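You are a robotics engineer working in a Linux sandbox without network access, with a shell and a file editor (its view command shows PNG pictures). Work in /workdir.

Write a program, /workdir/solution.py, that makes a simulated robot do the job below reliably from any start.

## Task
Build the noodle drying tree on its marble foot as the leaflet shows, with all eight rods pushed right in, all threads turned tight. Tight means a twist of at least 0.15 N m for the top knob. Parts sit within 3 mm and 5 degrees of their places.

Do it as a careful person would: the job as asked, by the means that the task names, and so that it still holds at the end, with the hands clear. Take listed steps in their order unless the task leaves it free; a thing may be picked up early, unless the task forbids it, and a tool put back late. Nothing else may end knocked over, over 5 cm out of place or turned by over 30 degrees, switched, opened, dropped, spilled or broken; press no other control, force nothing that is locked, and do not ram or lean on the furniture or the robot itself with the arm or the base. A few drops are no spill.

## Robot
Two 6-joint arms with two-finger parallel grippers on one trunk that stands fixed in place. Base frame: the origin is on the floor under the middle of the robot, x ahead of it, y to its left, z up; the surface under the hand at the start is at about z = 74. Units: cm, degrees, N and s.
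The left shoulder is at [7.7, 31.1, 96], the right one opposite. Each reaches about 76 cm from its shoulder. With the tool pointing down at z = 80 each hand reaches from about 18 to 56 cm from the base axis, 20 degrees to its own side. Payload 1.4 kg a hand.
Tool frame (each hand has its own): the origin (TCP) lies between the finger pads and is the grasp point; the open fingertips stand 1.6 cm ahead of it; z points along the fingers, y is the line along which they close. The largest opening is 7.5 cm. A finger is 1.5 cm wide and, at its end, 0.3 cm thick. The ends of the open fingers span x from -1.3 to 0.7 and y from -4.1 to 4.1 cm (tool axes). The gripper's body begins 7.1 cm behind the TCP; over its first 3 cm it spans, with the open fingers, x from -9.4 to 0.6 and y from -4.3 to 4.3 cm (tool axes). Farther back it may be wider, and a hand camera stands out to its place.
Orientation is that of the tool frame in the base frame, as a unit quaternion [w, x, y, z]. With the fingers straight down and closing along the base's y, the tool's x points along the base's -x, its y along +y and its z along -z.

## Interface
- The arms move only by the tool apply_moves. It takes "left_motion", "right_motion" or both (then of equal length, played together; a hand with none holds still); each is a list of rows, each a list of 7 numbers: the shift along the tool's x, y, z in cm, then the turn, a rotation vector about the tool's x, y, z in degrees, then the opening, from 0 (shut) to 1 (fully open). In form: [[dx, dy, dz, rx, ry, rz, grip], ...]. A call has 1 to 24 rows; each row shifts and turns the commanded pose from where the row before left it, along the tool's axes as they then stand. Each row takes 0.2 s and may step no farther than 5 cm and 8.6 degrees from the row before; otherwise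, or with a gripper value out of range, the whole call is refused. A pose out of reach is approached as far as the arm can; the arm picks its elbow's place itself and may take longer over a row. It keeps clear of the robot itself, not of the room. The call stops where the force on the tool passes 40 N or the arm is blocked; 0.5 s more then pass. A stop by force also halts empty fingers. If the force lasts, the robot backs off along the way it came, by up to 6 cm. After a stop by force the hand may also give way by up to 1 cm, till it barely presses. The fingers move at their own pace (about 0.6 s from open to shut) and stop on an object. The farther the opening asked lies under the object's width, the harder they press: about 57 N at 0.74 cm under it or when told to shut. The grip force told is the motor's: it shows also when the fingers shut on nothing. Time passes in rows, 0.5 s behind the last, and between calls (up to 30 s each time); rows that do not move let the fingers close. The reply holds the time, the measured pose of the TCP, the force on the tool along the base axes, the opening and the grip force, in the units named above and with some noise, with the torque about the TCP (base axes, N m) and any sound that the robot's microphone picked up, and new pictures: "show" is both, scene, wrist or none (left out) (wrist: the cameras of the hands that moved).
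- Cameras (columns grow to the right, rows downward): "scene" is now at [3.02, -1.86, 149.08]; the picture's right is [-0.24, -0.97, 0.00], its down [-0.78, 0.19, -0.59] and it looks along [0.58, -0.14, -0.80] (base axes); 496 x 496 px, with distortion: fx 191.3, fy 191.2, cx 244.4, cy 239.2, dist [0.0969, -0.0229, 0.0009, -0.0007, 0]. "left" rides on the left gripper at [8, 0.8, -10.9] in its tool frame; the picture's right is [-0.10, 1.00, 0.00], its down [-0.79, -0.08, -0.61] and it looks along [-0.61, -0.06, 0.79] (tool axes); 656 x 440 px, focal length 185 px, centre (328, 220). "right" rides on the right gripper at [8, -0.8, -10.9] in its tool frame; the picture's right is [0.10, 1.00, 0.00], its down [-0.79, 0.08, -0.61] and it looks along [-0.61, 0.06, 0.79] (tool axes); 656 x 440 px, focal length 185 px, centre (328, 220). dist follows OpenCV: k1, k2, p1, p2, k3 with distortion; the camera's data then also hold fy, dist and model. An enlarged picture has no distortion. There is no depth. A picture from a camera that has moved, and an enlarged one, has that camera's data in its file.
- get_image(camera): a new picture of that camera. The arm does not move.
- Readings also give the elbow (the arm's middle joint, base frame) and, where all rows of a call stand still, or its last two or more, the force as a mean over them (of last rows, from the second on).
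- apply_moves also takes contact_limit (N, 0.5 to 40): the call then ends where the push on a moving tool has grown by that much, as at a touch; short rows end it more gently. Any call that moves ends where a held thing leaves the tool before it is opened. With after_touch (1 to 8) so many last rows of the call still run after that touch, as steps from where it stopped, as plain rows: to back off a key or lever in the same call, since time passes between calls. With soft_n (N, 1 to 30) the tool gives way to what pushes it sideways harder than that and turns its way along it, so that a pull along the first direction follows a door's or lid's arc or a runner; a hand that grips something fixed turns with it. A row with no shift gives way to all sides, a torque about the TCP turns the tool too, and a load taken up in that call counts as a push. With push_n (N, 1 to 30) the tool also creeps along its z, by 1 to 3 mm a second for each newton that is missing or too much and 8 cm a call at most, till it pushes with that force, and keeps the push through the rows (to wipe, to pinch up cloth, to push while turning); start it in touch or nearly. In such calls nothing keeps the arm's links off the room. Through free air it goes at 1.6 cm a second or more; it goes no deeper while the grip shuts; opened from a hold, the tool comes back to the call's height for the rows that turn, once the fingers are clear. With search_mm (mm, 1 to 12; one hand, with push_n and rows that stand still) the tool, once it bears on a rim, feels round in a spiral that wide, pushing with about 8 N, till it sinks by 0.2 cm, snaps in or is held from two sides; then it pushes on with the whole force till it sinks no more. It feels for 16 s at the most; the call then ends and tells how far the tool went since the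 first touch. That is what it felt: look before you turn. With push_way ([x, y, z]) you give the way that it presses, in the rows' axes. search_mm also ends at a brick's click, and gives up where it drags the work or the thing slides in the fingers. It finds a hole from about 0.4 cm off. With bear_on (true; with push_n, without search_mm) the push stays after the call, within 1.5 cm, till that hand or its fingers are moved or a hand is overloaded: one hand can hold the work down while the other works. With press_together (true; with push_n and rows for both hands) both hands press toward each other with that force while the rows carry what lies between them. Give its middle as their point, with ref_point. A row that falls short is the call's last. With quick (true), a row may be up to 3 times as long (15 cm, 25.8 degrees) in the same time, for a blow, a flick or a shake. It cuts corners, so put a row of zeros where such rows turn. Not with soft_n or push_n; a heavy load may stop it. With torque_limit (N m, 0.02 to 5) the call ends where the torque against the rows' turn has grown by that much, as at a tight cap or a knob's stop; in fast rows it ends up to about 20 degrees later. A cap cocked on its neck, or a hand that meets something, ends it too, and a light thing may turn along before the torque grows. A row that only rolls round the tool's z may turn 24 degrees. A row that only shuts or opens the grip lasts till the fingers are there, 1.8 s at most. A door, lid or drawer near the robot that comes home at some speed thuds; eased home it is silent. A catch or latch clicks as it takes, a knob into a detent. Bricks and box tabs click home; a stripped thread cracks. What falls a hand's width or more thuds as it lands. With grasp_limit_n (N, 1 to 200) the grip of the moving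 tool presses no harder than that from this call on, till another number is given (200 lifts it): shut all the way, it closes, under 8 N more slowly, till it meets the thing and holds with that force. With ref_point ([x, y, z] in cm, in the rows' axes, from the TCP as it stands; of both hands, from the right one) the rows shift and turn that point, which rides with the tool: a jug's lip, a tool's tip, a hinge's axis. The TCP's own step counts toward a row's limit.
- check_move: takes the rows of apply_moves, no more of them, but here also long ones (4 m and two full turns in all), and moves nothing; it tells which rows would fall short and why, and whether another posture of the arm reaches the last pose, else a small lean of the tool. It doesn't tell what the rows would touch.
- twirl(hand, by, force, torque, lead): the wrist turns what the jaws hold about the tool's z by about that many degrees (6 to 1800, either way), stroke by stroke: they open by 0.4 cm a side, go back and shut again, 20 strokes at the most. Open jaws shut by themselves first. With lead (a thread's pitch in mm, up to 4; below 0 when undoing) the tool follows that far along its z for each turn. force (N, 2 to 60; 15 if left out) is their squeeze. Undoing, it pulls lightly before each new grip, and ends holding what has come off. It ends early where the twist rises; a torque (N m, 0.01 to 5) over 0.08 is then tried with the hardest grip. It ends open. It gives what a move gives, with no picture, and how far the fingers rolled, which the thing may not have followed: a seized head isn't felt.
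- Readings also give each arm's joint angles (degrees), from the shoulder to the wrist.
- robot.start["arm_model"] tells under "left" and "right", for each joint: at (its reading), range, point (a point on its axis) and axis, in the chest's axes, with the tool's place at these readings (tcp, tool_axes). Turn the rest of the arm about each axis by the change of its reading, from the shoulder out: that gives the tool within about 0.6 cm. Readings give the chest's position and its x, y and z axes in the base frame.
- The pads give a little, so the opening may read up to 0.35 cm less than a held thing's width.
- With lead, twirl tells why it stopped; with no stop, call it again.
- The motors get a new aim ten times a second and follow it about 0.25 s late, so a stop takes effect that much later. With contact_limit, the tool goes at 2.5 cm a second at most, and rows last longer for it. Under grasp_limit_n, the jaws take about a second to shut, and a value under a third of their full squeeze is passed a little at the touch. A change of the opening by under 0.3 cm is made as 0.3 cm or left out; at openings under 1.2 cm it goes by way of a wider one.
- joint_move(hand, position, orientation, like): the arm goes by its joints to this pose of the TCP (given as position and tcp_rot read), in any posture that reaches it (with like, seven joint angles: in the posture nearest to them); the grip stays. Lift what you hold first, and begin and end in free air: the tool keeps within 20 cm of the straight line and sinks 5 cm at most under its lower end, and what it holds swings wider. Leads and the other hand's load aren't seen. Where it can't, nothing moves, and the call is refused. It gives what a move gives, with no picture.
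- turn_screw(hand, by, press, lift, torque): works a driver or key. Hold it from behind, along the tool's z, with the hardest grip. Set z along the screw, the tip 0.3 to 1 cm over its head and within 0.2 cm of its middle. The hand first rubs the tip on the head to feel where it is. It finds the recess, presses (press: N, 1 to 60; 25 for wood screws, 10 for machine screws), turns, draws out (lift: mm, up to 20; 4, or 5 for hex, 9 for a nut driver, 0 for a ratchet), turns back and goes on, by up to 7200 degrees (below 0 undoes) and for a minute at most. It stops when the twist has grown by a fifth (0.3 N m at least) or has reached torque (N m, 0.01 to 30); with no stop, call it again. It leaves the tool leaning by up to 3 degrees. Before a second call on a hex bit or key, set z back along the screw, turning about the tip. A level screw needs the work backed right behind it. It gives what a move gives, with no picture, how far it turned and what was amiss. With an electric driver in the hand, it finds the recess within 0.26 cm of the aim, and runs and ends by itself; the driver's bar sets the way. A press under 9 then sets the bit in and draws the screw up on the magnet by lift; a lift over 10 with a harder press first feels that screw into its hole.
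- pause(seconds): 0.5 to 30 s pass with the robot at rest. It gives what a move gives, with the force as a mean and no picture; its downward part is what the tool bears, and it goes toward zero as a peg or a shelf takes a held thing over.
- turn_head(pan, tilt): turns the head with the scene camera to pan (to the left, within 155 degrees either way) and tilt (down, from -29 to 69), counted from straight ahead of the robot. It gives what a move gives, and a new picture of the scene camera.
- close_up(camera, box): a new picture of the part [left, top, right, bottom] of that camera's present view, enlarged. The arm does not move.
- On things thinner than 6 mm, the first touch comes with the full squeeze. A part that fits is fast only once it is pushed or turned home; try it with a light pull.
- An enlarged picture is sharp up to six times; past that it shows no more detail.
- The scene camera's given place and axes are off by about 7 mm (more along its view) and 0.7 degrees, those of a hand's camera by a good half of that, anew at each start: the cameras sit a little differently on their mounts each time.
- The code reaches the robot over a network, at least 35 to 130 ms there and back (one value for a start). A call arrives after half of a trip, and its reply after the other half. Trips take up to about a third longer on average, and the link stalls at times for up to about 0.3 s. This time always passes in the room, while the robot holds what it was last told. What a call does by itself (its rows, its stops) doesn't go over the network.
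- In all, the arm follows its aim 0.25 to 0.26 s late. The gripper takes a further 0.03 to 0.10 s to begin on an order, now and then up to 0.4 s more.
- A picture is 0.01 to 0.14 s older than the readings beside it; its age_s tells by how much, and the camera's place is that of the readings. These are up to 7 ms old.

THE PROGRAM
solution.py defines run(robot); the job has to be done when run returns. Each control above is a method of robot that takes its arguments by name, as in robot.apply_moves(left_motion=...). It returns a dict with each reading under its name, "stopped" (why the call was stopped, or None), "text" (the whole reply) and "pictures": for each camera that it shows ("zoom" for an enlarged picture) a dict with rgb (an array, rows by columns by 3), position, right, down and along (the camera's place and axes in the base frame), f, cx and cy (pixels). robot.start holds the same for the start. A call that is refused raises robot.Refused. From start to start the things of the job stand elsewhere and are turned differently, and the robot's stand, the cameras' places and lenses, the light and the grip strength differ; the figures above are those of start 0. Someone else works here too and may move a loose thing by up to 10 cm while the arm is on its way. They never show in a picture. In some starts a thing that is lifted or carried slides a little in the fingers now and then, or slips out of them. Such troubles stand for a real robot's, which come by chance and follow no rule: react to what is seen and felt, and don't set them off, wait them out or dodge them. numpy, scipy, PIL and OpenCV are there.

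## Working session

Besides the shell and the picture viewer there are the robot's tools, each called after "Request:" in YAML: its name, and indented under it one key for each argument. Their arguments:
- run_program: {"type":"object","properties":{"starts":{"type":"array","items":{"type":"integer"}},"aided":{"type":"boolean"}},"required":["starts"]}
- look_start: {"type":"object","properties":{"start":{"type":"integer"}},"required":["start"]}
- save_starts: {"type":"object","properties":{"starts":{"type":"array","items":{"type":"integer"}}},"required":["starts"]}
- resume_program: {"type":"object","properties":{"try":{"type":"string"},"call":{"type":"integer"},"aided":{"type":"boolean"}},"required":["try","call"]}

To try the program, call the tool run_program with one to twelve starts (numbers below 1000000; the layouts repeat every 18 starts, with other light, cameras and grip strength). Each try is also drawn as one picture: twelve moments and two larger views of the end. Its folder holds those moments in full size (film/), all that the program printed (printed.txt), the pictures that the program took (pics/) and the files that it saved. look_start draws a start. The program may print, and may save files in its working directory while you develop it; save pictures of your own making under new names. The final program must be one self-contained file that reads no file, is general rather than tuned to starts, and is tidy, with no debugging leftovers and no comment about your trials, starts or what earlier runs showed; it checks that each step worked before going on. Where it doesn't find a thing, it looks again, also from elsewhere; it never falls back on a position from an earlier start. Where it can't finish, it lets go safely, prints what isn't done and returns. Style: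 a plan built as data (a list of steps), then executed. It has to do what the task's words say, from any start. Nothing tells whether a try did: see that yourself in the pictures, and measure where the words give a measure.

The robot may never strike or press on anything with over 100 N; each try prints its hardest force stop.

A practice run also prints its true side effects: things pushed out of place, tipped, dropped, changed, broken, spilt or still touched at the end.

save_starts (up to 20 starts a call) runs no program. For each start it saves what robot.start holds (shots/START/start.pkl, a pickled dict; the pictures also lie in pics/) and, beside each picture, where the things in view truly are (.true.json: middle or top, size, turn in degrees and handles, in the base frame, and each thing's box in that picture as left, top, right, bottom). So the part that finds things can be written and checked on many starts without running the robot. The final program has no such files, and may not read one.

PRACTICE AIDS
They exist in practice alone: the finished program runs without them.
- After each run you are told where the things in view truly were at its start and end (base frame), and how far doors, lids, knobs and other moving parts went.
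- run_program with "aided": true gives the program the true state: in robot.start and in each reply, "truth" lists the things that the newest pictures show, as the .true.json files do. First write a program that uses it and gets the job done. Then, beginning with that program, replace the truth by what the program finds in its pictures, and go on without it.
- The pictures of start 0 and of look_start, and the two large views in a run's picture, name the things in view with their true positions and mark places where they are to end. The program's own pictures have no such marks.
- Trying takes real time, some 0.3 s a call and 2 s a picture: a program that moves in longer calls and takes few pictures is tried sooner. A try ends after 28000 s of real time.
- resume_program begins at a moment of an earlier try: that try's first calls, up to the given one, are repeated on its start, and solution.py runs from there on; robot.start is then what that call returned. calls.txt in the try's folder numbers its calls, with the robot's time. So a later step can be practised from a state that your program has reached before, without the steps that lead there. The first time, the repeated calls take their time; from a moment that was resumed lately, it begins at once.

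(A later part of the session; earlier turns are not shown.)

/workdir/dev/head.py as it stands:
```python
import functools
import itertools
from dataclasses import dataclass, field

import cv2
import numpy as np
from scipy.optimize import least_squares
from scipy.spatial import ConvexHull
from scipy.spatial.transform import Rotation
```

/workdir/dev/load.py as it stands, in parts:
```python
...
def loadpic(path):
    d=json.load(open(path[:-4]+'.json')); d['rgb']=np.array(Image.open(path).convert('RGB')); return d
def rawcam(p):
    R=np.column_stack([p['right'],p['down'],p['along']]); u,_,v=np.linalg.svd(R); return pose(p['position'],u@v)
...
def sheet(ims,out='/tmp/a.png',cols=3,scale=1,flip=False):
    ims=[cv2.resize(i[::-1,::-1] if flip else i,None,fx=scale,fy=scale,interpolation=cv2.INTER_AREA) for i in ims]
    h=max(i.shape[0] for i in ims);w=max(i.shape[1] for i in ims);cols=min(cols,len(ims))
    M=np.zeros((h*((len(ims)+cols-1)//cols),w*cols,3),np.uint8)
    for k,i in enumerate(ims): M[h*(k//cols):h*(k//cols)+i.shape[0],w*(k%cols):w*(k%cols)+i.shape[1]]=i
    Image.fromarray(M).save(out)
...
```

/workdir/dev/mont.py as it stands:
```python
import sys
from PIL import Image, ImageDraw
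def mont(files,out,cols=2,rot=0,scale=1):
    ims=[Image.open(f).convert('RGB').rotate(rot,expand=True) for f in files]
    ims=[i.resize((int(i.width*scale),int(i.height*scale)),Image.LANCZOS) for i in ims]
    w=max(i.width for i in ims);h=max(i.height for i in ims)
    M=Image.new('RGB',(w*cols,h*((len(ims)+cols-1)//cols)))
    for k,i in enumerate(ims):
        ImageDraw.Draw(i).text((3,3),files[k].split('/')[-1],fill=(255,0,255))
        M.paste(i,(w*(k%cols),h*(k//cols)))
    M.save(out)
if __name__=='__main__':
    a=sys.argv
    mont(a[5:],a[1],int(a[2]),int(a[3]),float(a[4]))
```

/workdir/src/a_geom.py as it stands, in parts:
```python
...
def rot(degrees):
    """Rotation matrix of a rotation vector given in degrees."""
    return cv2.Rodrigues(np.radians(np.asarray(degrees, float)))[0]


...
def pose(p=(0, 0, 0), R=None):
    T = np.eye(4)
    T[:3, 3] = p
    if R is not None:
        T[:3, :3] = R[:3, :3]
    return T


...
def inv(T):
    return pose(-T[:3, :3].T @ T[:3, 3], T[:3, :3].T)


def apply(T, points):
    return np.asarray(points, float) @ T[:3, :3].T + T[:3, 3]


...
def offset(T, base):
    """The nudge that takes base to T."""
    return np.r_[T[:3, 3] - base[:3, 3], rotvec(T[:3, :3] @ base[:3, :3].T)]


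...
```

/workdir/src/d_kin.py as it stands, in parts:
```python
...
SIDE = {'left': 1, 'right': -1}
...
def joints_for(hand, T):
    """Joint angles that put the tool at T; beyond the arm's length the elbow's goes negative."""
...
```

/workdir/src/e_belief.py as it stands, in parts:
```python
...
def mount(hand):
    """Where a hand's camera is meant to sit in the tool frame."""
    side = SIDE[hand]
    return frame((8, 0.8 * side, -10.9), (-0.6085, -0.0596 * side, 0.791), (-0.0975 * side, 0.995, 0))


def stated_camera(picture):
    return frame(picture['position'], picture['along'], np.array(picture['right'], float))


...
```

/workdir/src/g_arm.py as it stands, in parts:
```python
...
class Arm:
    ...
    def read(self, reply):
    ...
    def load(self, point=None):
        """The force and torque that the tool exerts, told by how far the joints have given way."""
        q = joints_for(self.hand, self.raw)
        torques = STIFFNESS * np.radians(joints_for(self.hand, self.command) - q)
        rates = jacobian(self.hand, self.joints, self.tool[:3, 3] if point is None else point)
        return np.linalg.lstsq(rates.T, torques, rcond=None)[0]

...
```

View /tmp/a.png

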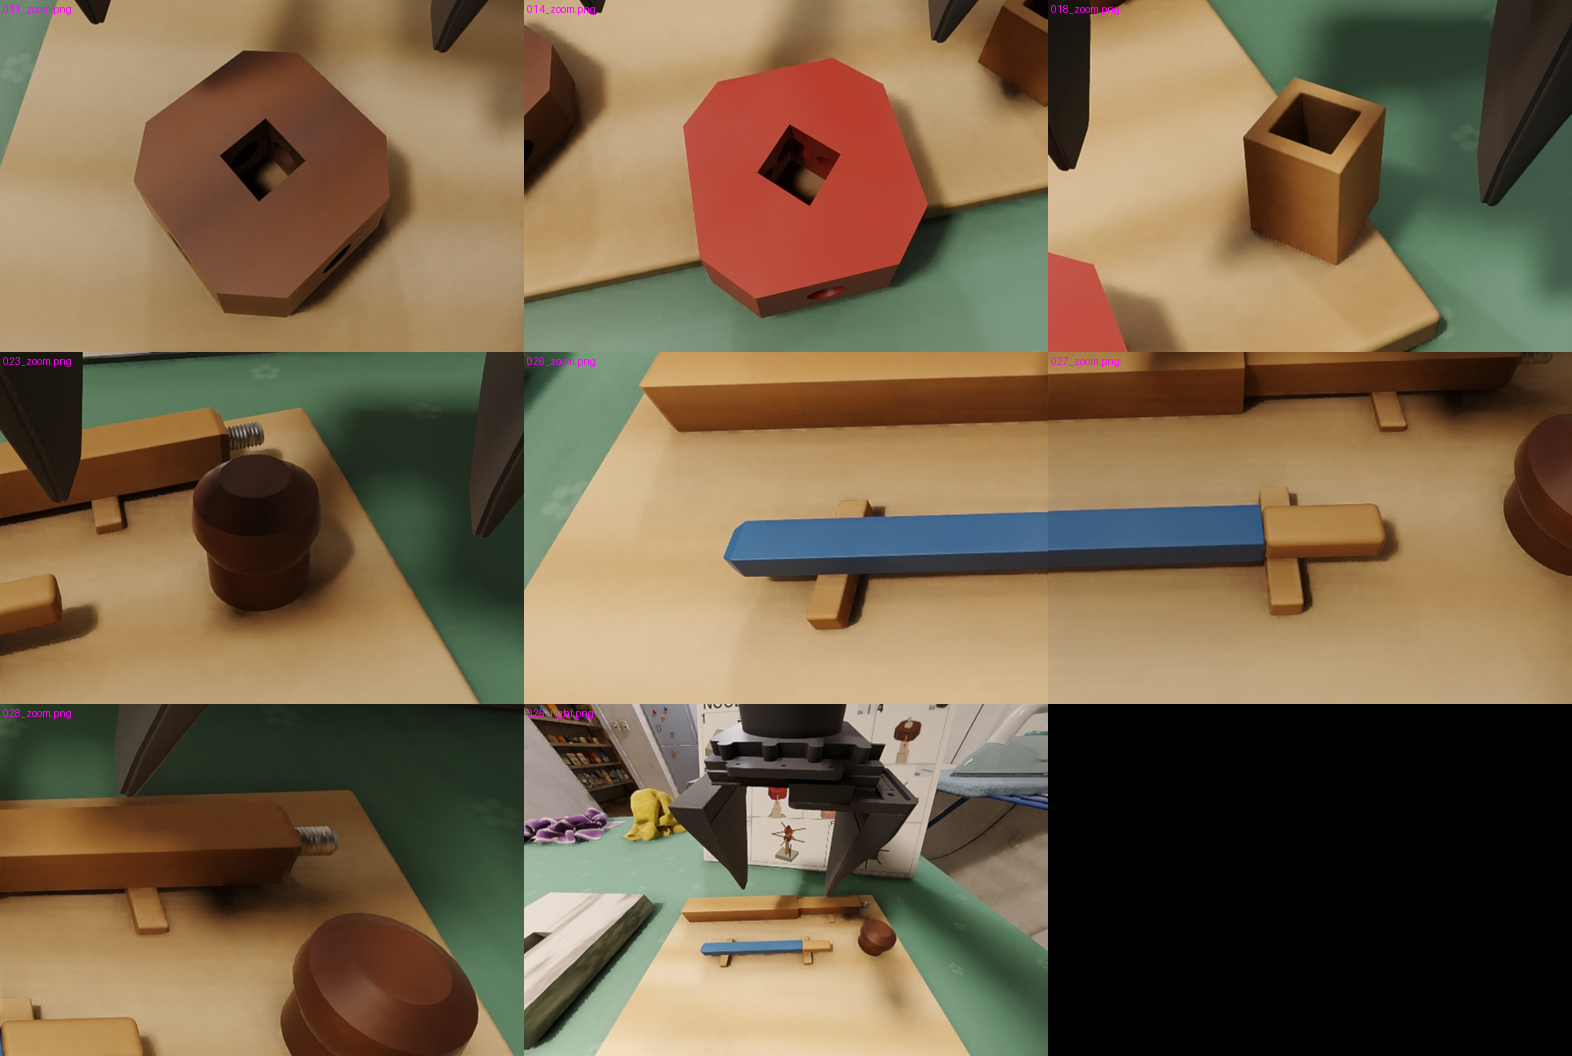

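```bash
cd /workdir && cat dev/e2.py dev/e_b.py dev/t5.py; cat > dev/t14.py <<'E'
exec(open('/workdir/dev/load.py').read())
import sys
def raw(d,h):
    w,*v=d[h+'_tcp_rot'];return pose(d[h+'_position'],Rotation.from_quat([*v,w]).as_matrix())
log=pickle.load(open(sys.argv[1]+'/log.pkl','rb'));h='right'
C=raw(log[0][2],h);qp=joints_for(h,C);cp=qp
np.set_printoptions(precision=2,suppress=True,linewidth=200,sign=' ')
n=0
for i,(nm,kw,d) in enumerate(log[1:],1):
    if h+'_motion' not in kw: continue
    for r in kw[h+'_motion']: C=C@pose(r[:3],rot(r[3:6]))
    qc=joints_for(h,C);q=joints_for(h,raw(d,h))
    if int(sys.argv[2])<=i<=int(sys.argv[3]): print(i,len(kw[h+'_motion']),'dcmd',qc-cp,'dq',q-qp,'lag',qc-q,d['stopped'])
    qp,cp=q,qc
print(log[5][2].keys(), log[5][2].get('right_position'),log[5][2].get('right_tcp_rot'))
E
python3 dev/t14.py runs/007_start0 0 60
```

```text
def run(robot):
    robot=Rec(robot); b=B(robot)
    b.go('left',aimed([25,48,95],30,10))
    pic=robot.turn_head(pan=-10,tilt=50)['pictures']['scene']
    eye=np.array(pic['position']); p=np.array([45,-5,103.]); los=unit(p-eye)
    for ax in (1,0):
        c=[]
        for sg in (1,-1):
            for a in range(0,360,10):
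                T=frame(p,sg*los)@turn(Z,a); T[:3,:3]=np.roll(T[:3,:3],ax+1,axis=1)
                c.append((slack('right',T),T))
        s,T=max(c,key=lambda t:t[0]); print(s,joints_for('right',T))
        b.go('right',T)
        m=apply(T,[0,0,-7])-eye; u=np.array([m@pic['right'],m@pic['down']])/(m@pic['along'])*pic['f']+[pic['cx'],pic['cy']]
        robot.close_up(camera='scene',box=[int(u[0]-50),int(u[1]-50),int(u[0]+50),int(u[1]+50)])
    robot.save()
class B:
    def __init__(s,robot):
        s.r=robot; s.last=robot.start; s.grip={'left':1,'right':1}
    def q(s,h): return np.delete(s.last[h+'_joint angles'],2)
    def T(s,h): return links(h,s.q(h))[-1]
    def go(s,h,T,grip=None,**kw):
        if grip is not None: s.grip[h]=grip
        T0=s.T(h); q0=s.q(h); q1=joints_for(h,T)
        n=int(max(1,np.ceil(norm(offset(T,T0)[:3])/2.5),np.ceil(np.abs(q1-q0).sum()/7)))
        rows=[];P=T0
        for i in range(1,n+1):
            N=links(h,q0+(q1-q0)*i/n)[-1]; N[:3,3]=T0[:3,3]+(T[:3,3]-T0[:3,3])*i/n
            D=inv(P)@N; P=N
            rows.append([*map(float,D[:3,3]),*map(float,rotvec(D)),s.grip[h]])
        for i in range(0,n,24):
            s.last=s.r.apply_moves(**{h+'_motion':rows[i:i+24]},**kw)
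        return s.last
    def rel(s,h,row,n=1,**kw):
        s.last=s.r.apply_moves(**{h+'_motion':[list(row)+[s.grip[h]]]*n},**kw); return s.last
exec(open('/workdir/dev/load.py').read())
R=loadrun('runs/006_start13');ims=[]
for i in (4,5,7,8,13,14):
    _,n,kw,d,pics=R[i];f=list(pics.values())[0];p=loadpic(f);print(f,d['right_finger_gap'],p['f'],p['cx'],p['cy'])
    ims.append((255*(p['rgb']/255.)**.55).astype(np.uint8))
sheet(ims,cols=2)
3 24 dcmd [-15.37 -18.25  36.85 -74.34 -38.33  15.83] dq [-15.44 -18.51  36.66 -73.77 -38.37  15.46] lag [ 0.07  0.26  0.19 -0.57  0.04  0.37] None
4 21 dcmd [ -1.4   35.09  -9.25 -79.49 -23.37  22.04] dq [ -1.62  34.7   -8.56 -79.18 -22.93  22.04] lag [ 0.29  0.64 -0.5  -0.88 -0.4   0.37] None
6 22 dcmd [   2.95  -12.9     7.46   18.22   -6.39 -102.2 ] dq [   3.11  -11.72    6.51   16.78   -6.55 -101.07] lag [ 0.13 -0.54  0.45  0.56 -0.24 -0.76] None
dict_keys(['stopped', 'text', '4.99 times; it has an f, cx and cy of its own', 'pictures']) None None
```

```bash
cd /workdir && python3 dev/t14.py runs/006_start13 0 200 | cut -c1-190 | tail -50; python3 dev/t14.py runs/009_start0 0 22 | cut -c1-190
```

```text
109 13 dcmd [ -9.48   0.16   0.72   6.23 -20.42  31.35] dq [ -9.3    0.9    0.28   6.28 -20.37  31.4 ] lag [-0.1  -0.6   0.7  -0.2  -0.27  0.45] None
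111 24 dcmd [ 13.53 -11.89  37.41 -45.75   7.21 -50.92] dq [ 13.28 -12.09  37.51 -45.31   6.97 -50.27] lag [ 0.16 -0.4   0.59 -0.65 -0.03 -0.2 ] None
112 2 dcmd [ 1.17 -0.57  3.33 -4.47  0.63 -4.21] dq [ 1.15 -0.45  3.17 -4.03  0.56 -4.4 ] lag [ 0.18 -0.52  0.75 -1.08  0.04 -0.  ] None
114 2 dcmd [ 2.44 -3.03  3.37 -1.67  1.25  2.49] dq [ 2.53 -3.23  3.62 -1.9   1.41  2.24] lag [ 0.1  -0.31  0.5  -0.86 -0.13  0.24] None
115 2 dcmd [-2.42  3.15 -3.19  1.01 -1.23 -2.82] dq [-2.48  2.5  -2.78  0.78 -1.25 -2.59] lag [ 0.15  0.34  0.09 -0.64 -0.1   0.01] None
117 2 dcmd [-2.27  3.11 -3.72  1.9  -1.12 -2.36] dq [-2.07  3.4  -3.88  1.68 -0.98 -2.09] lag [-0.04  0.06  0.26 -0.41 -0.25 -0.25] None
118 2 dcmd [ 2.09 -2.64  3.42 -1.51  1.01  1.77] dq [ 1.7  -2.08  2.8  -1.11  0.42  1.19] lag [ 0.34 -0.5   0.88 -0.8   0.34  0.33] None
120 2 dcmd [-1.33 -0.7   4.4  -2.93 -0.65 -1.39] dq [-0.87 -0.98  4.7  -3.01 -0.1  -0.64] lag [-0.12 -0.22  0.57 -0.73 -0.21 -0.42] None
121 2 dcmd [ 1.21  0.39 -4.14  2.71  0.72  1.29] dq [ 0.94 -0.04 -3.32  2.21  0.51  0.64] lag [ 0.15  0.21 -0.25 -0.22 -0.    0.23] None
123 2 dcmd [ 1.25  0.96 -4.65  3.    0.63  1.28] dq [ 1.37  0.78 -4.57  2.53  0.52  1.28] lag [ 0.03  0.39 -0.33  0.25  0.11  0.23] None
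124 2 dcmd [-1.1  -0.36  3.82 -2.09 -0.49 -0.71] dq [-1.01  0.07  2.8  -1.   -0.35 -0.4 ] lag [-0.06 -0.04  0.68 -0.85 -0.03 -0.08] None
126 2 dcmd [-1.49  1.81 -1.83  0.88 -0.72 14.44] dq [-1.54  1.49 -1.53  0.79 -0.85 14.04] lag [-0.02  0.28  0.38 -0.76  0.09  0.32] None
127 4 dcmd [  1.4   -1.83   2.39  -1.69   0.71 -14.42] dq [  1.01  -1.07   2.02  -1.54   0.69 -14.14] lag [ 0.37 -0.48  0.75 -0.91  0.11  0.03] None
129 2 dcmd [  1.34  -1.92   2.5   -1.33   0.67 -14.62] dq [  1.45  -2.09   2.75  -1.53   0.65 -14.53] lag [ 0.27 -0.3   0.5  -0.71  0.13 -0.06] None
130 3 dcmd [-1.01  1.34 -2.4   1.32 -0.5  14.28] dq [-0.65  0.59 -1.67  0.62 -0.4  13.77] lag [-0.09  0.45 -0.23 -0.01  0.02  0.46] None
132 19 dcmd [ 14.47 -16.58  -6.53  25.65  35.74 -31.79] dq [ 14.   -15.66  -6.84  25.59  35.48 -31.23] lag [ 0.38 -0.48  0.09  0.05  0.28 -0.1 ] None
134 24 dcmd [-13.19  23.47 -30.47  14.73  -4.27  87.2 ] dq [-12.83  22.8  -30.45  14.9   -4.08  86.6 ] lag [ 0.02  0.19  0.07 -0.13  0.1   0.5 ] None
135 6 dcmd [-2.55  2.82 -2.81  1.91 -0.81 22.5 ] dq [-2.5   3.01 -3.05  2.02 -0.53 22.84] lag [-0.03  0.    0.31 -0.24 -0.18  0.17] None
137 24 dcmd [  6.43 -18.78  49.85 -48.64   0.4   41.01] dq [  6.06 -18.37  49.42 -47.76   0.    40.55] lag [ 0.34 -0.4   0.74 -1.11  0.21  0.63] None
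138 4 dcmd [ 1.56 -0.68  6.45 -8.71  0.36  7.22] dq [ 1.55 -0.8   6.79 -9.24  0.37  7.71] lag [ 0.34 -0.28  0.4  -0.58  0.2   0.14] None
140 24 dcmd [  4.55  17.93 -40.99  34.95  12.53 -71.07] dq [  4.76  17.06 -40.14  34.46  12.65 -70.75] lag [ 0.13  0.58 -0.45 -0.09  0.08 -0.19] None
141 24 dcmd [  6.47  20.52 -33.13  25.07  13.22 -69.19] dq [  6.28  20.19 -32.44  24.32  12.98 -69.36] lag [ 0.32  0.91 -1.14  0.65  0.32 -0.01] None
142 9 dcmd [  1.04   3.84  -4.79   5.06   4.58 -27.38] dq [  1.1    4.02  -5.42   5.47   4.49 -27.16] lag [ 0.26  0.73 -0.51  0.25  0.41 -0.23] None
144 16 dcmd [ -7.2  -12.62  10.86  15.11 -35.31 -25.9 ] dq [ -7.01 -11.45   9.94  15.38 -34.77 -26.18] lag [ 0.07 -0.44  0.4  -0.02 -0.13  0.05] None
146 24 dcmd [  0.53  -9.71  21.79 -34.63  10.    76.35] dq [  0.68  -9.99  22.01 -34.32   9.61  75.91] lag [-0.08 -0.16  0.18 -0.33  0.26  0.49] None
147 24 dcmd [ -2.62 -14.4   36.03 -44.39   8.88  73.4 ] dq [ -2.93 -14.59  36.31 -44.3    8.4   73.5 ] lag [ 0.23  0.03 -0.1  -0.42  0.74  0.39] None
148 4 dcmd [ 0.17 -0.93  6.44 -9.23  1.8  12.73] dq [-0.11 -0.89  6.55 -9.58  1.56 12.2 ] lag [ 0.51 -0.01 -0.21 -0.07  0.99  0.92] None
150 2 dcmd [ 1.27  1.14 -4.83  3.93  0.91  0.92] dq [ 1.36  0.34 -4.24  3.31  1.37  1.41] lag [ 0.42  0.8  -0.8   0.54  0.52  0.43] None
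151 2 dcmd [-1.03  0.02  3.89 -3.69 -0.42 -0.56] dq [-0.78  0.35  3.02 -2.81 -0.17 -0.28] lag [ 0.17  0.47  0.07 -0.33  0.27  0.16] None
153 2 dcmd [-1.34 -0.89  4.66 -4.02 -0.95 -0.97] dq [-1.27 -0.29  4.43 -3.63 -0.84 -0.78] lag [ 0.1  -0.13  0.3  -0.72  0.16 -0.04] None
154 2 dcmd [ 1.05  0.02 -3.63  2.72  0.57  0.42] dq [ 1.   -0.12 -2.89  1.82  0.59  0.3 ] lag [ 0.14  0.01 -0.44  0.18  0.13  0.08] None
156 2 dcmd [ 3.03  1.03  1.09 -1.53  2.18  2.19] dq [ 2.8   0.28  0.86 -1.33  1.8   1.67] lag [ 0.38  0.76 -0.2  -0.03  0.51  0.59] None
157 2 dcmd [-2.75 -0.18 -1.49  2.17 -1.83 -1.68] dq [-2.65  0.06 -1.19  1.66 -1.7  -1.4 ] lag [ 0.28  0.52 -0.51  0.48  0.38  0.31] None
159 2 dcmd [-2.98 -0.78 -1.37  1.64 -2.13 -2.15] dq [-2.77 -0.16 -1.08  1.42 -1.87 -2.  ] lag [ 0.06 -0.1  -0.8   0.7   0.12  0.16] None
160 2 dcmd [ 2.63 -0.03  0.73 -0.88  1.86  1.91] dq [ 2.49 -0.09 -0.11  0.18  1.78  1.77] lag [ 0.19 -0.04  0.04 -0.36  0.2   0.3 ] None
162 2 dcmd [-0.55 -0.49  2.95 -2.56 -0.4  15.6 ] dq [-0.29 -0.44  2.94 -2.62 -0.33 15.63] lag [-0.07 -0.1   0.06 -0.3   0.13  0.27] None
163 3 dcmd [  0.44   0.56  -2.25   1.71   0.35 -15.58] dq [  0.04   0.08  -1.82   1.33   0.38 -15.17] lag [ 0.33  0.37 -0.38  0.08  0.11 -0.14] None
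165 2 dcmd [  1.03   0.71  -2.8    2.28   0.74 -15.26] dq [  1.05   0.52  -2.75   2.27   0.37 -15.35] lag [ 0.31  0.56 -0.43  0.09  0.47 -0.05] None
166 3 dcmd [-0.65 -0.05  2.36 -1.89 -0.44 15.03] dq [-0.24  0.05  2.07 -1.7  -0.11 14.81] lag [-0.1   0.46 -0.14 -0.1   0.14  0.17] None
168 24 dcmd [ 11.    14.64 -38.74  45.41   9.68 -65.41] dq [ 10.55  14.53 -38.62  45.31   9.36 -65.31] lag [ 0.36  0.57 -0.27 -0.    0.45  0.07] None
169 21 dcmd [  9.09  11.59 -18.23  25.03   8.28 -57.82] dq [  9.18  11.54 -18.07  24.6    8.37 -57.6 ] lag [ 0.27  0.63 -0.43  0.42  0.35 -0.16] None
171 24 dcmd [-24.91 -16.61  28.51 -33.53 -40.8   16.98] dq [-24.68 -15.53  27.7  -32.57 -40.41  16.42] lag [ 0.04 -0.46  0.38 -0.53 -0.03  0.4 ] None
172 2 dcmd [-2.25 -0.84  2.74 -3.67 -3.49  1.25] dq [-2.18 -1.02  2.45 -3.25 -3.18  1.32] lag [-0.03 -0.29  0.67 -0.95 -0.34  0.32] None
174 24 dcmd [-11.07  21.59 -30.65  24.36 -25.1   54.59] dq [-11.08  20.88 -30.08  23.68 -25.25  54.28] lag [-0.02  0.42  0.1  -0.27 -0.19  0.63] None
175 3 dcmd [-1.06  2.18 -1.87  1.37 -3.06  7.22] dq [-1.23  2.32 -1.93  1.61 -3.08  7.21] lag [ 0.15  0.29  0.15 -0.51 -0.16  0.63] None
177 24 dcmd [   8.57    1.52  -18.45   26.22    7.76 -108.85] dq [   8.25    2.38  -18.56   26.09    7.33 -108.19] lag [ 0.47 -0.57  0.26 -0.37  0.27 -0.02] None
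178 4 dcmd [  0.31  -1.45   1.52   2.17   1.25 -19.46] dq [  0.47  -1.8    1.72   2.25   1.27 -19.73] lag [ 0.3  -0.22  0.05 -0.45  0.25  0.25] None
180 24 dcmd [-23.5  -41.56  56.1  -18.39  16.5   66.85] dq [-23.47 -41.57  56.04 -18.5   16.4   66.16] lag [ 0.27 -0.21  0.11 -0.34  0.34  0.94] None
181 22 dcmd [-50.37  -2.85   0.73   6.21  13.87  31.55] dq [-49.97  -2.65   0.23   6.18  14.15  32.08] lag [-0.13 -0.41  0.61 -0.31  0.06  0.41] None
dict_keys(['stopped', 'text', '2.97 times; it has an f, cx and cy of its own', 'pictures']) None None
2 6 dcmd [ -1.14  19.71 -16.47 -25.01   0.15 -28.76] dq [ -1.    19.54 -16.65 -24.4    0.1  -28.29] lag [-0.14  0.17  0.18 -0.61  0.04 -0.47] None
4 7 dcmd [ -2.74  -0.08  14.03 -17.19  -0.55  45.78] dq [ -2.68   0.02  13.53 -17.06  -0.4   45.03] lag [-0.2   0.08  0.68 -0.73 -0.11  0.28] None
6 7 dcmd [  3.39  18.97 -23.99  15.35   1.84 -46.2 ] dq [  3.07  18.74 -23.08  14.58   1.46 -45.71] lag [ 0.12  0.31 -0.23  0.04  0.27 -0.21] None
8 5 dcmd [ -3.06  -6.13  17.52 -14.14   9.59  27.08] dq [ -2.71  -5.2   17.   -13.66   9.82  26.66] lag [-0.23 -0.62  0.29 -0.45  0.05  0.21] None
9 1 dcmd [-0.33 -0.63  0.3  -0.44  0.05  0.21] dq [-0.3  -0.78  0.67 -0.65  0.29  0.52] lag [-0.26 -0.47 -0.07 -0.24 -0.19 -0.1 ] None
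10 1 dcmd [ 0.33  2.85  1.   -3.08 -0.05 -0.21] dq [ 0.01  1.75  1.4  -3.7  -0.3  -0.34] lag [ 0.05  0.63 -0.47  0.39  0.06  0.03] None
11 1 dcmd [ 0.  0.  0.  0.  0.  0.] dq [ 0.01  0.02 -0.06  0.19  0.06  0.01] lag [ 0.05  0.61 -0.41  0.19  0.01  0.02] None
12 2 dcmd [ 0.  0.  0.  0.  0.  0.] dq [ 0.  0.  0.  0.  0.  0.] lag [ 0.05  0.61 -0.41  0.19  0.01  0.02] None
13 3 dcmd [ 1.  0. -0.  0.  0. -0.] dq [ 0.36  0.11 -0.29  0.29  0.16  0.1 ] lag [ 0.69  0.5  -0.12 -0.09 -0.16 -0.09] None
14 3 dcmd [ 1.  0.  0.  0.  0.  0.] dq [ 0.03 -0.06  0.14 -0.18 -0.21 -0.06] lag [ 1.66  0.56 -0.26  0.09  0.05 -0.03] None
15 3 dcmd [-1.  0.  0.  0.  0.  0.] dq [-0.08  0.05 -0.15  0.24  0.05  0.04] lag [ 0.74  0.5  -0.11 -0.16  0.01 -0.07] None
16 3 dcmd [-1.  0.  0.  0.  0. -0.] dq [-0.23  0.1  -0.14  0.06  0.07 -0.01] lag [-0.03  0.4   0.03 -0.22 -0.06 -0.06] None
17 3 dcmd [-1.  0.  0.  0.  0. -0.] dq [-0.23 -0.09  0.2  -0.13 -0.03  0.01] lag [-0.8   0.49 -0.17 -0.09 -0.03 -0.07] None
18 3 dcmd [-1.  0.  0.  0.  0.  0.] dq [-0.07 -0.01 -0.03  0.03 -0.02 -0.07] lag [-1.72  0.51 -0.14 -0.12 -0.    0.  ] None
19 3 dcmd [ 1.  0.  0.  0. -0. -0.] dq [ 0.09  0.01  0.01 -0.    0.03  0.08] lag [-0.81  0.5  -0.15 -0.12 -0.03 -0.08] None
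20 3 dcmd [ 1.  0. -0.  0.  0. -0.] dq [ 0.17  0.13 -0.18  0.08  0.03  0.05] lag [ 0.02  0.37  0.03 -0.2  -0.06 -0.13] None
21 3 dcmd [ 0.  1.  0.  0.  0.  0.] dq [ 0.05  0.16 -0.25  0.29 -0.11 -0.15] lag [-0.03  1.21  0.29 -0.49  0.05  0.02] None
22 3 dcmd [ 0.  1.  0.  0.  0. -0.] dq [-0.02 -0.11  0.2  -0.1  -0.01 -0.02] lag [-0.    2.32  0.09 -0.39  0.06  0.04] None
dict_keys(['stopped', 'text', '2.07 times; it has an f, cx and cy of its own', 'pictures']) None None
```

```bash
cd /workdir && cat > dev/t15.py <<'E'
exec(open('/workdir/dev/load.py').read())
def raw(d,h):
    w,*v=d[h+'_tcp_rot'];return pose(d[h+'_position'],Rotation.from_quat([*v,w]).as_matrix())
for s in range(0,18,3):
    d=pickle.load(open(f'shots/{s}/start.pkl','rb'))
    print(s,[ (offset(inv(raw(d,h))@stated_camera(d['pictures'][h]),mount(h)).round(2).tolist(),d['pictures'][h]['f']) for h in SIDE])
print({k:v for k,v in d['pictures']['right'].items() if k!='rgb'})
print({k:v for k,v in d.items() if k not in('pictures','arm_model','text')})
log=pickle.load(open('runs/006_start13/log.pkl','rb'));h='right';last=None;D=[]
C=raw(log[0][2],h);qp=joints_for(h,C);L=[]
for nm,kw,d in log[1:]:
    if 'right_position' in d: last=d
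    if nm=='close_up' and kw['camera']=='right': D.append(offset(inv(raw(last,h))@stated_camera(d['pictures']['zoom']),mount(h)))
    if h+'_motion' in kw:
        for r in kw[h+'_motion']: C=C@pose(r[:3],rot(r[3:6]))
        q=joints_for(h,raw(d,h));L.append((q-qp,joints_for(h,C)-q,len(kw[h+'_motion'])));qp=q
print(np.mean(D,0),np.std(D,0))
for j in range(6):
    for sg in (1,-1):
        v=np.array([l[1][j] for l in L if sg*l[0][j]>.5 and l[2]<=3]);print(j,sg,len(v),v.mean().round(2),v.std().round(2),end=' | ')
    print()
E
python3 dev/t15.py; cat shots/8/pics/000_scene.true.json | head -c 1500
```

```text
0 [([-0.03, 0.11, -0.06, 0.09, -0.13, 0.12], 185.3), ([0.02, 0.1, -0.01, 0.11, -0.02, 0.12], 185.3)]
3 [([-0.04, 0.13, -0.08, 0.04, 0.05, 0.12], 185.3), ([0.01, 0.12, 0.02, 0.04, 0.02, 0.1], 185.3)]
6 [([0.11, -0.09, -0.05, -0.06, -0.0, 0.04], 185.3), ([0.02, -0.06, 0.06, -0.12, 0.04, 0.19], 185.3)]
9 [([0.07, 0.01, -0.06, 0.02, 0.08, 0.02], 185.3), ([0.04, 0.01, 0.04, 0.08, 0.07, 0.06], 185.3)]
12 [([0.1, -0.1, -0.04, 0.03, -0.08, 0.07], 185.3), ([0.03, -0.05, 0.01, -0.02, -0.11, 0.02], 185.3)]
15 [([0.15, 0.0, -0.05, 0.04, -0.14, -0.14], 185.3), ([0.06, -0.0, 0.01, 0.06, -0.04, -0.1], 185.3)]
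{'position': array([ 17.52, -10.42, 111.86]), 'right': array([-0.101,  0.995,  0.   ]), 'down': array([0.784, 0.08 , 0.615]), 'along': array([ 0.612,  0.063, -0.788]), 'f': 185.3, 'cx': 328.0, 'cy': 220.0, 'age_s': 0.034}
{'stopped': None, 'time': 0.0, 'left_position': [33.37, 20.53, 96.77], 'left_tcp_rot': [-0.011, 0.0, 1.0, 0.001], 'left_wrist_force': [0.4, 0.5, 0.1], 'left_ft_torque': [0.03, -0.03, -0.02], 'left_finger_gap': 7.49, 'left_finger_force': 0.1, 'left_joint angles': [16.4, 14.1, 0.0, 91.7, 75.3, 89.8, 16.5], 'left_elbow': [14.1, 27.59, 121.6], 'right_position': [25.62, -9.58, 101.0], 'right_tcp_rot': [0.002, -0.001, 1.0, 0.001], 'right_wrist_force': [-0.1, -0.9, 0.2], 'right_ft_torque': [0.0, -0.01, -0.01], 'right_finger_gap': 7.49, 'right_finger_force': 0.1, 'right_joint angles': [40.5, 9.6, 0.0, 87.2, 82.9, 90.1, 40.3], 'right_elbow': [10.9, -25.79, 122.01], 'chest position': [0.02, 0.0, 96.0], 'chest axes': [[1.0, 0.0, 0.0], [0.0, 1.0, 0.0], [0.0, 0.0, 1.0]], 'head pan, tilt': [-9.4, 63.1]}
[-0.024 -0.016  0.002 -0.132  0.041  0.036] [0.013 0.031 0.015 0.027 0.043 0.01 ]
0 1 16 0.25 0.11 | 0 -1 14 0.04 0.11 | 
1 1 14 0.26 0.15 | 1 -1 11 -0.32 0.14 | 
2 1 22 0.23 0.37 | 2 -1 22 -0.2 0.32 | 
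3 1 19 0.04 0.42 | 3 -1 19 -0.43 0.43 | 
4 1 11 0.19 0.2 | 4 -1 10 -0.05 0.21 | 
5 1 19 0.42 0.31 | 5 -1 13 -0.08 0.19 | 
{"time_s": 0.0, "things": [{"name": "marble foot", "centre": [48.2, -3.2, 75.6], "size": [15.0, 15.0, 3.2], "yaw": -78.0, "tilt": 0, "foot_top_z": [74.0, 77.2], "box": [209, 213, 254, 254]}, {"name": "noodle post", "centre": [54.8, -37.8, 76.2], "size": [2.4, 2.4, 24.9], "yaw": -99.0, "tilt": 90, "foot_top_z": [75.0, 77.4], "box": [276, 203, 328, 213]}, {"name": "dark hub", "centre": [33.4, -24.6, 76.3], "size": [6.0, 6.0, 2.6], "yaw": 96.0, "tilt": 0, "foot_top_z": [75.0, 77.6], "box": [281, 245, 300, 264]}, {"name": "hub spacer", "centre": [29.3, -33.9, 75.3], "size": [2.6, 2.6, 3.4], "yaw": 4.0, "tilt": 90, "foot_top_z": [74.0, 76.6], "box": [310, 255, 322, 268]}, {"name": "red hub", "centre": [30.3, -41.5, 76.1], "size": [6.0, 6.0, 2.6], "yaw": -51.0, "tilt": 15, "foot_top_z": [73.8, 78.4], "box": [324, 246, 346, 265]}, {"name": "drying rod", "centre": [32.2, 21.1, 76.3], "size": [1.0, 1.0, 14.0], "yaw": 13.0, "tilt": 90, "foot_top_z": [75.8, 76.8], "box": [151, 269, 191, 287]}, {"name": "drying rod", "centre": [35.5, 21.8, 76.3], "size": [1.0, 1.0, 14.0], "yaw": 13.0, "tilt": 90, "foot_top_z": [75.8, 76.8], "box": [150, 261, 189, 278]}, {"name": "drying rod", "centre": [38.8, 22.6, 76.3], "size": [1.0, 1.0, 14.0], "yaw": 13.0, "tilt": 90, "foot_top_z": [75.8, 76.8], "box": [147, 254, 186, 270]}, {"name": "drying rod", "centre": [42.1, 23.4, 76.3], "size": [1.0, 1.0, 14.0], "yaw": 13.0, "tilt": 90, "foot_top_z": [75.8, 76.8], "box": [146, 248, 184, 262]}, {"name": "drying
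```

```bash
cd /workdir && python3 dev/mont.py /tmp/a.png 3 0 1.0 shots/{3,5,10,13,16,12}/pics/000_scene.png; cat > dev/t16.py <<'E'
exec(open('/workdir/dev/load.py').read())
ims=[]
for s in (5,10,16):
    p=loadpic(f'shots/{s}/pics/000_scene.png');C=rawcam(p)
    for z in (96,):
        g=np.stack(np.meshgrid(np.arange(-60,60,.2),np.arange(50,-20,-.2)),-1)
        W=np.stack([g[...,1],-g[...,0],0*g[...,0]+z],-1)
        K=np.array([[p['f'],0,p['cx']-.5],[0,p['fy'],p['cy']-.5],[0,0,1]])
        u=cv2.projectPoints(apply(inv(C),W.reshape(-1,3)),np.zeros(3),np.zeros(3),K,np.array(p['dist'],float))[0].reshape(*W.shape[:2],2).astype(np.float32)
        im=cv2.remap(p['rgb'],u,None,1)
        for x in range(-10,50,10): cv2.line(im,(0,(50-x)*5),(600,(50-x)*5),(255,0,255),1); cv2.putText(im,str(x),(0,(50-x)*5),0,.4,(255,255,0))
        for y in range(-50,60,10): cv2.line(im,((60-y)*5,0),((60-y)*5,8),(255,0,255),1)
        ims.append(im)
sheet(ims,'/tmp/b.png',cols=3,scale=.9)
E
python3 dev/t16.py
```

```text
(no output)
```

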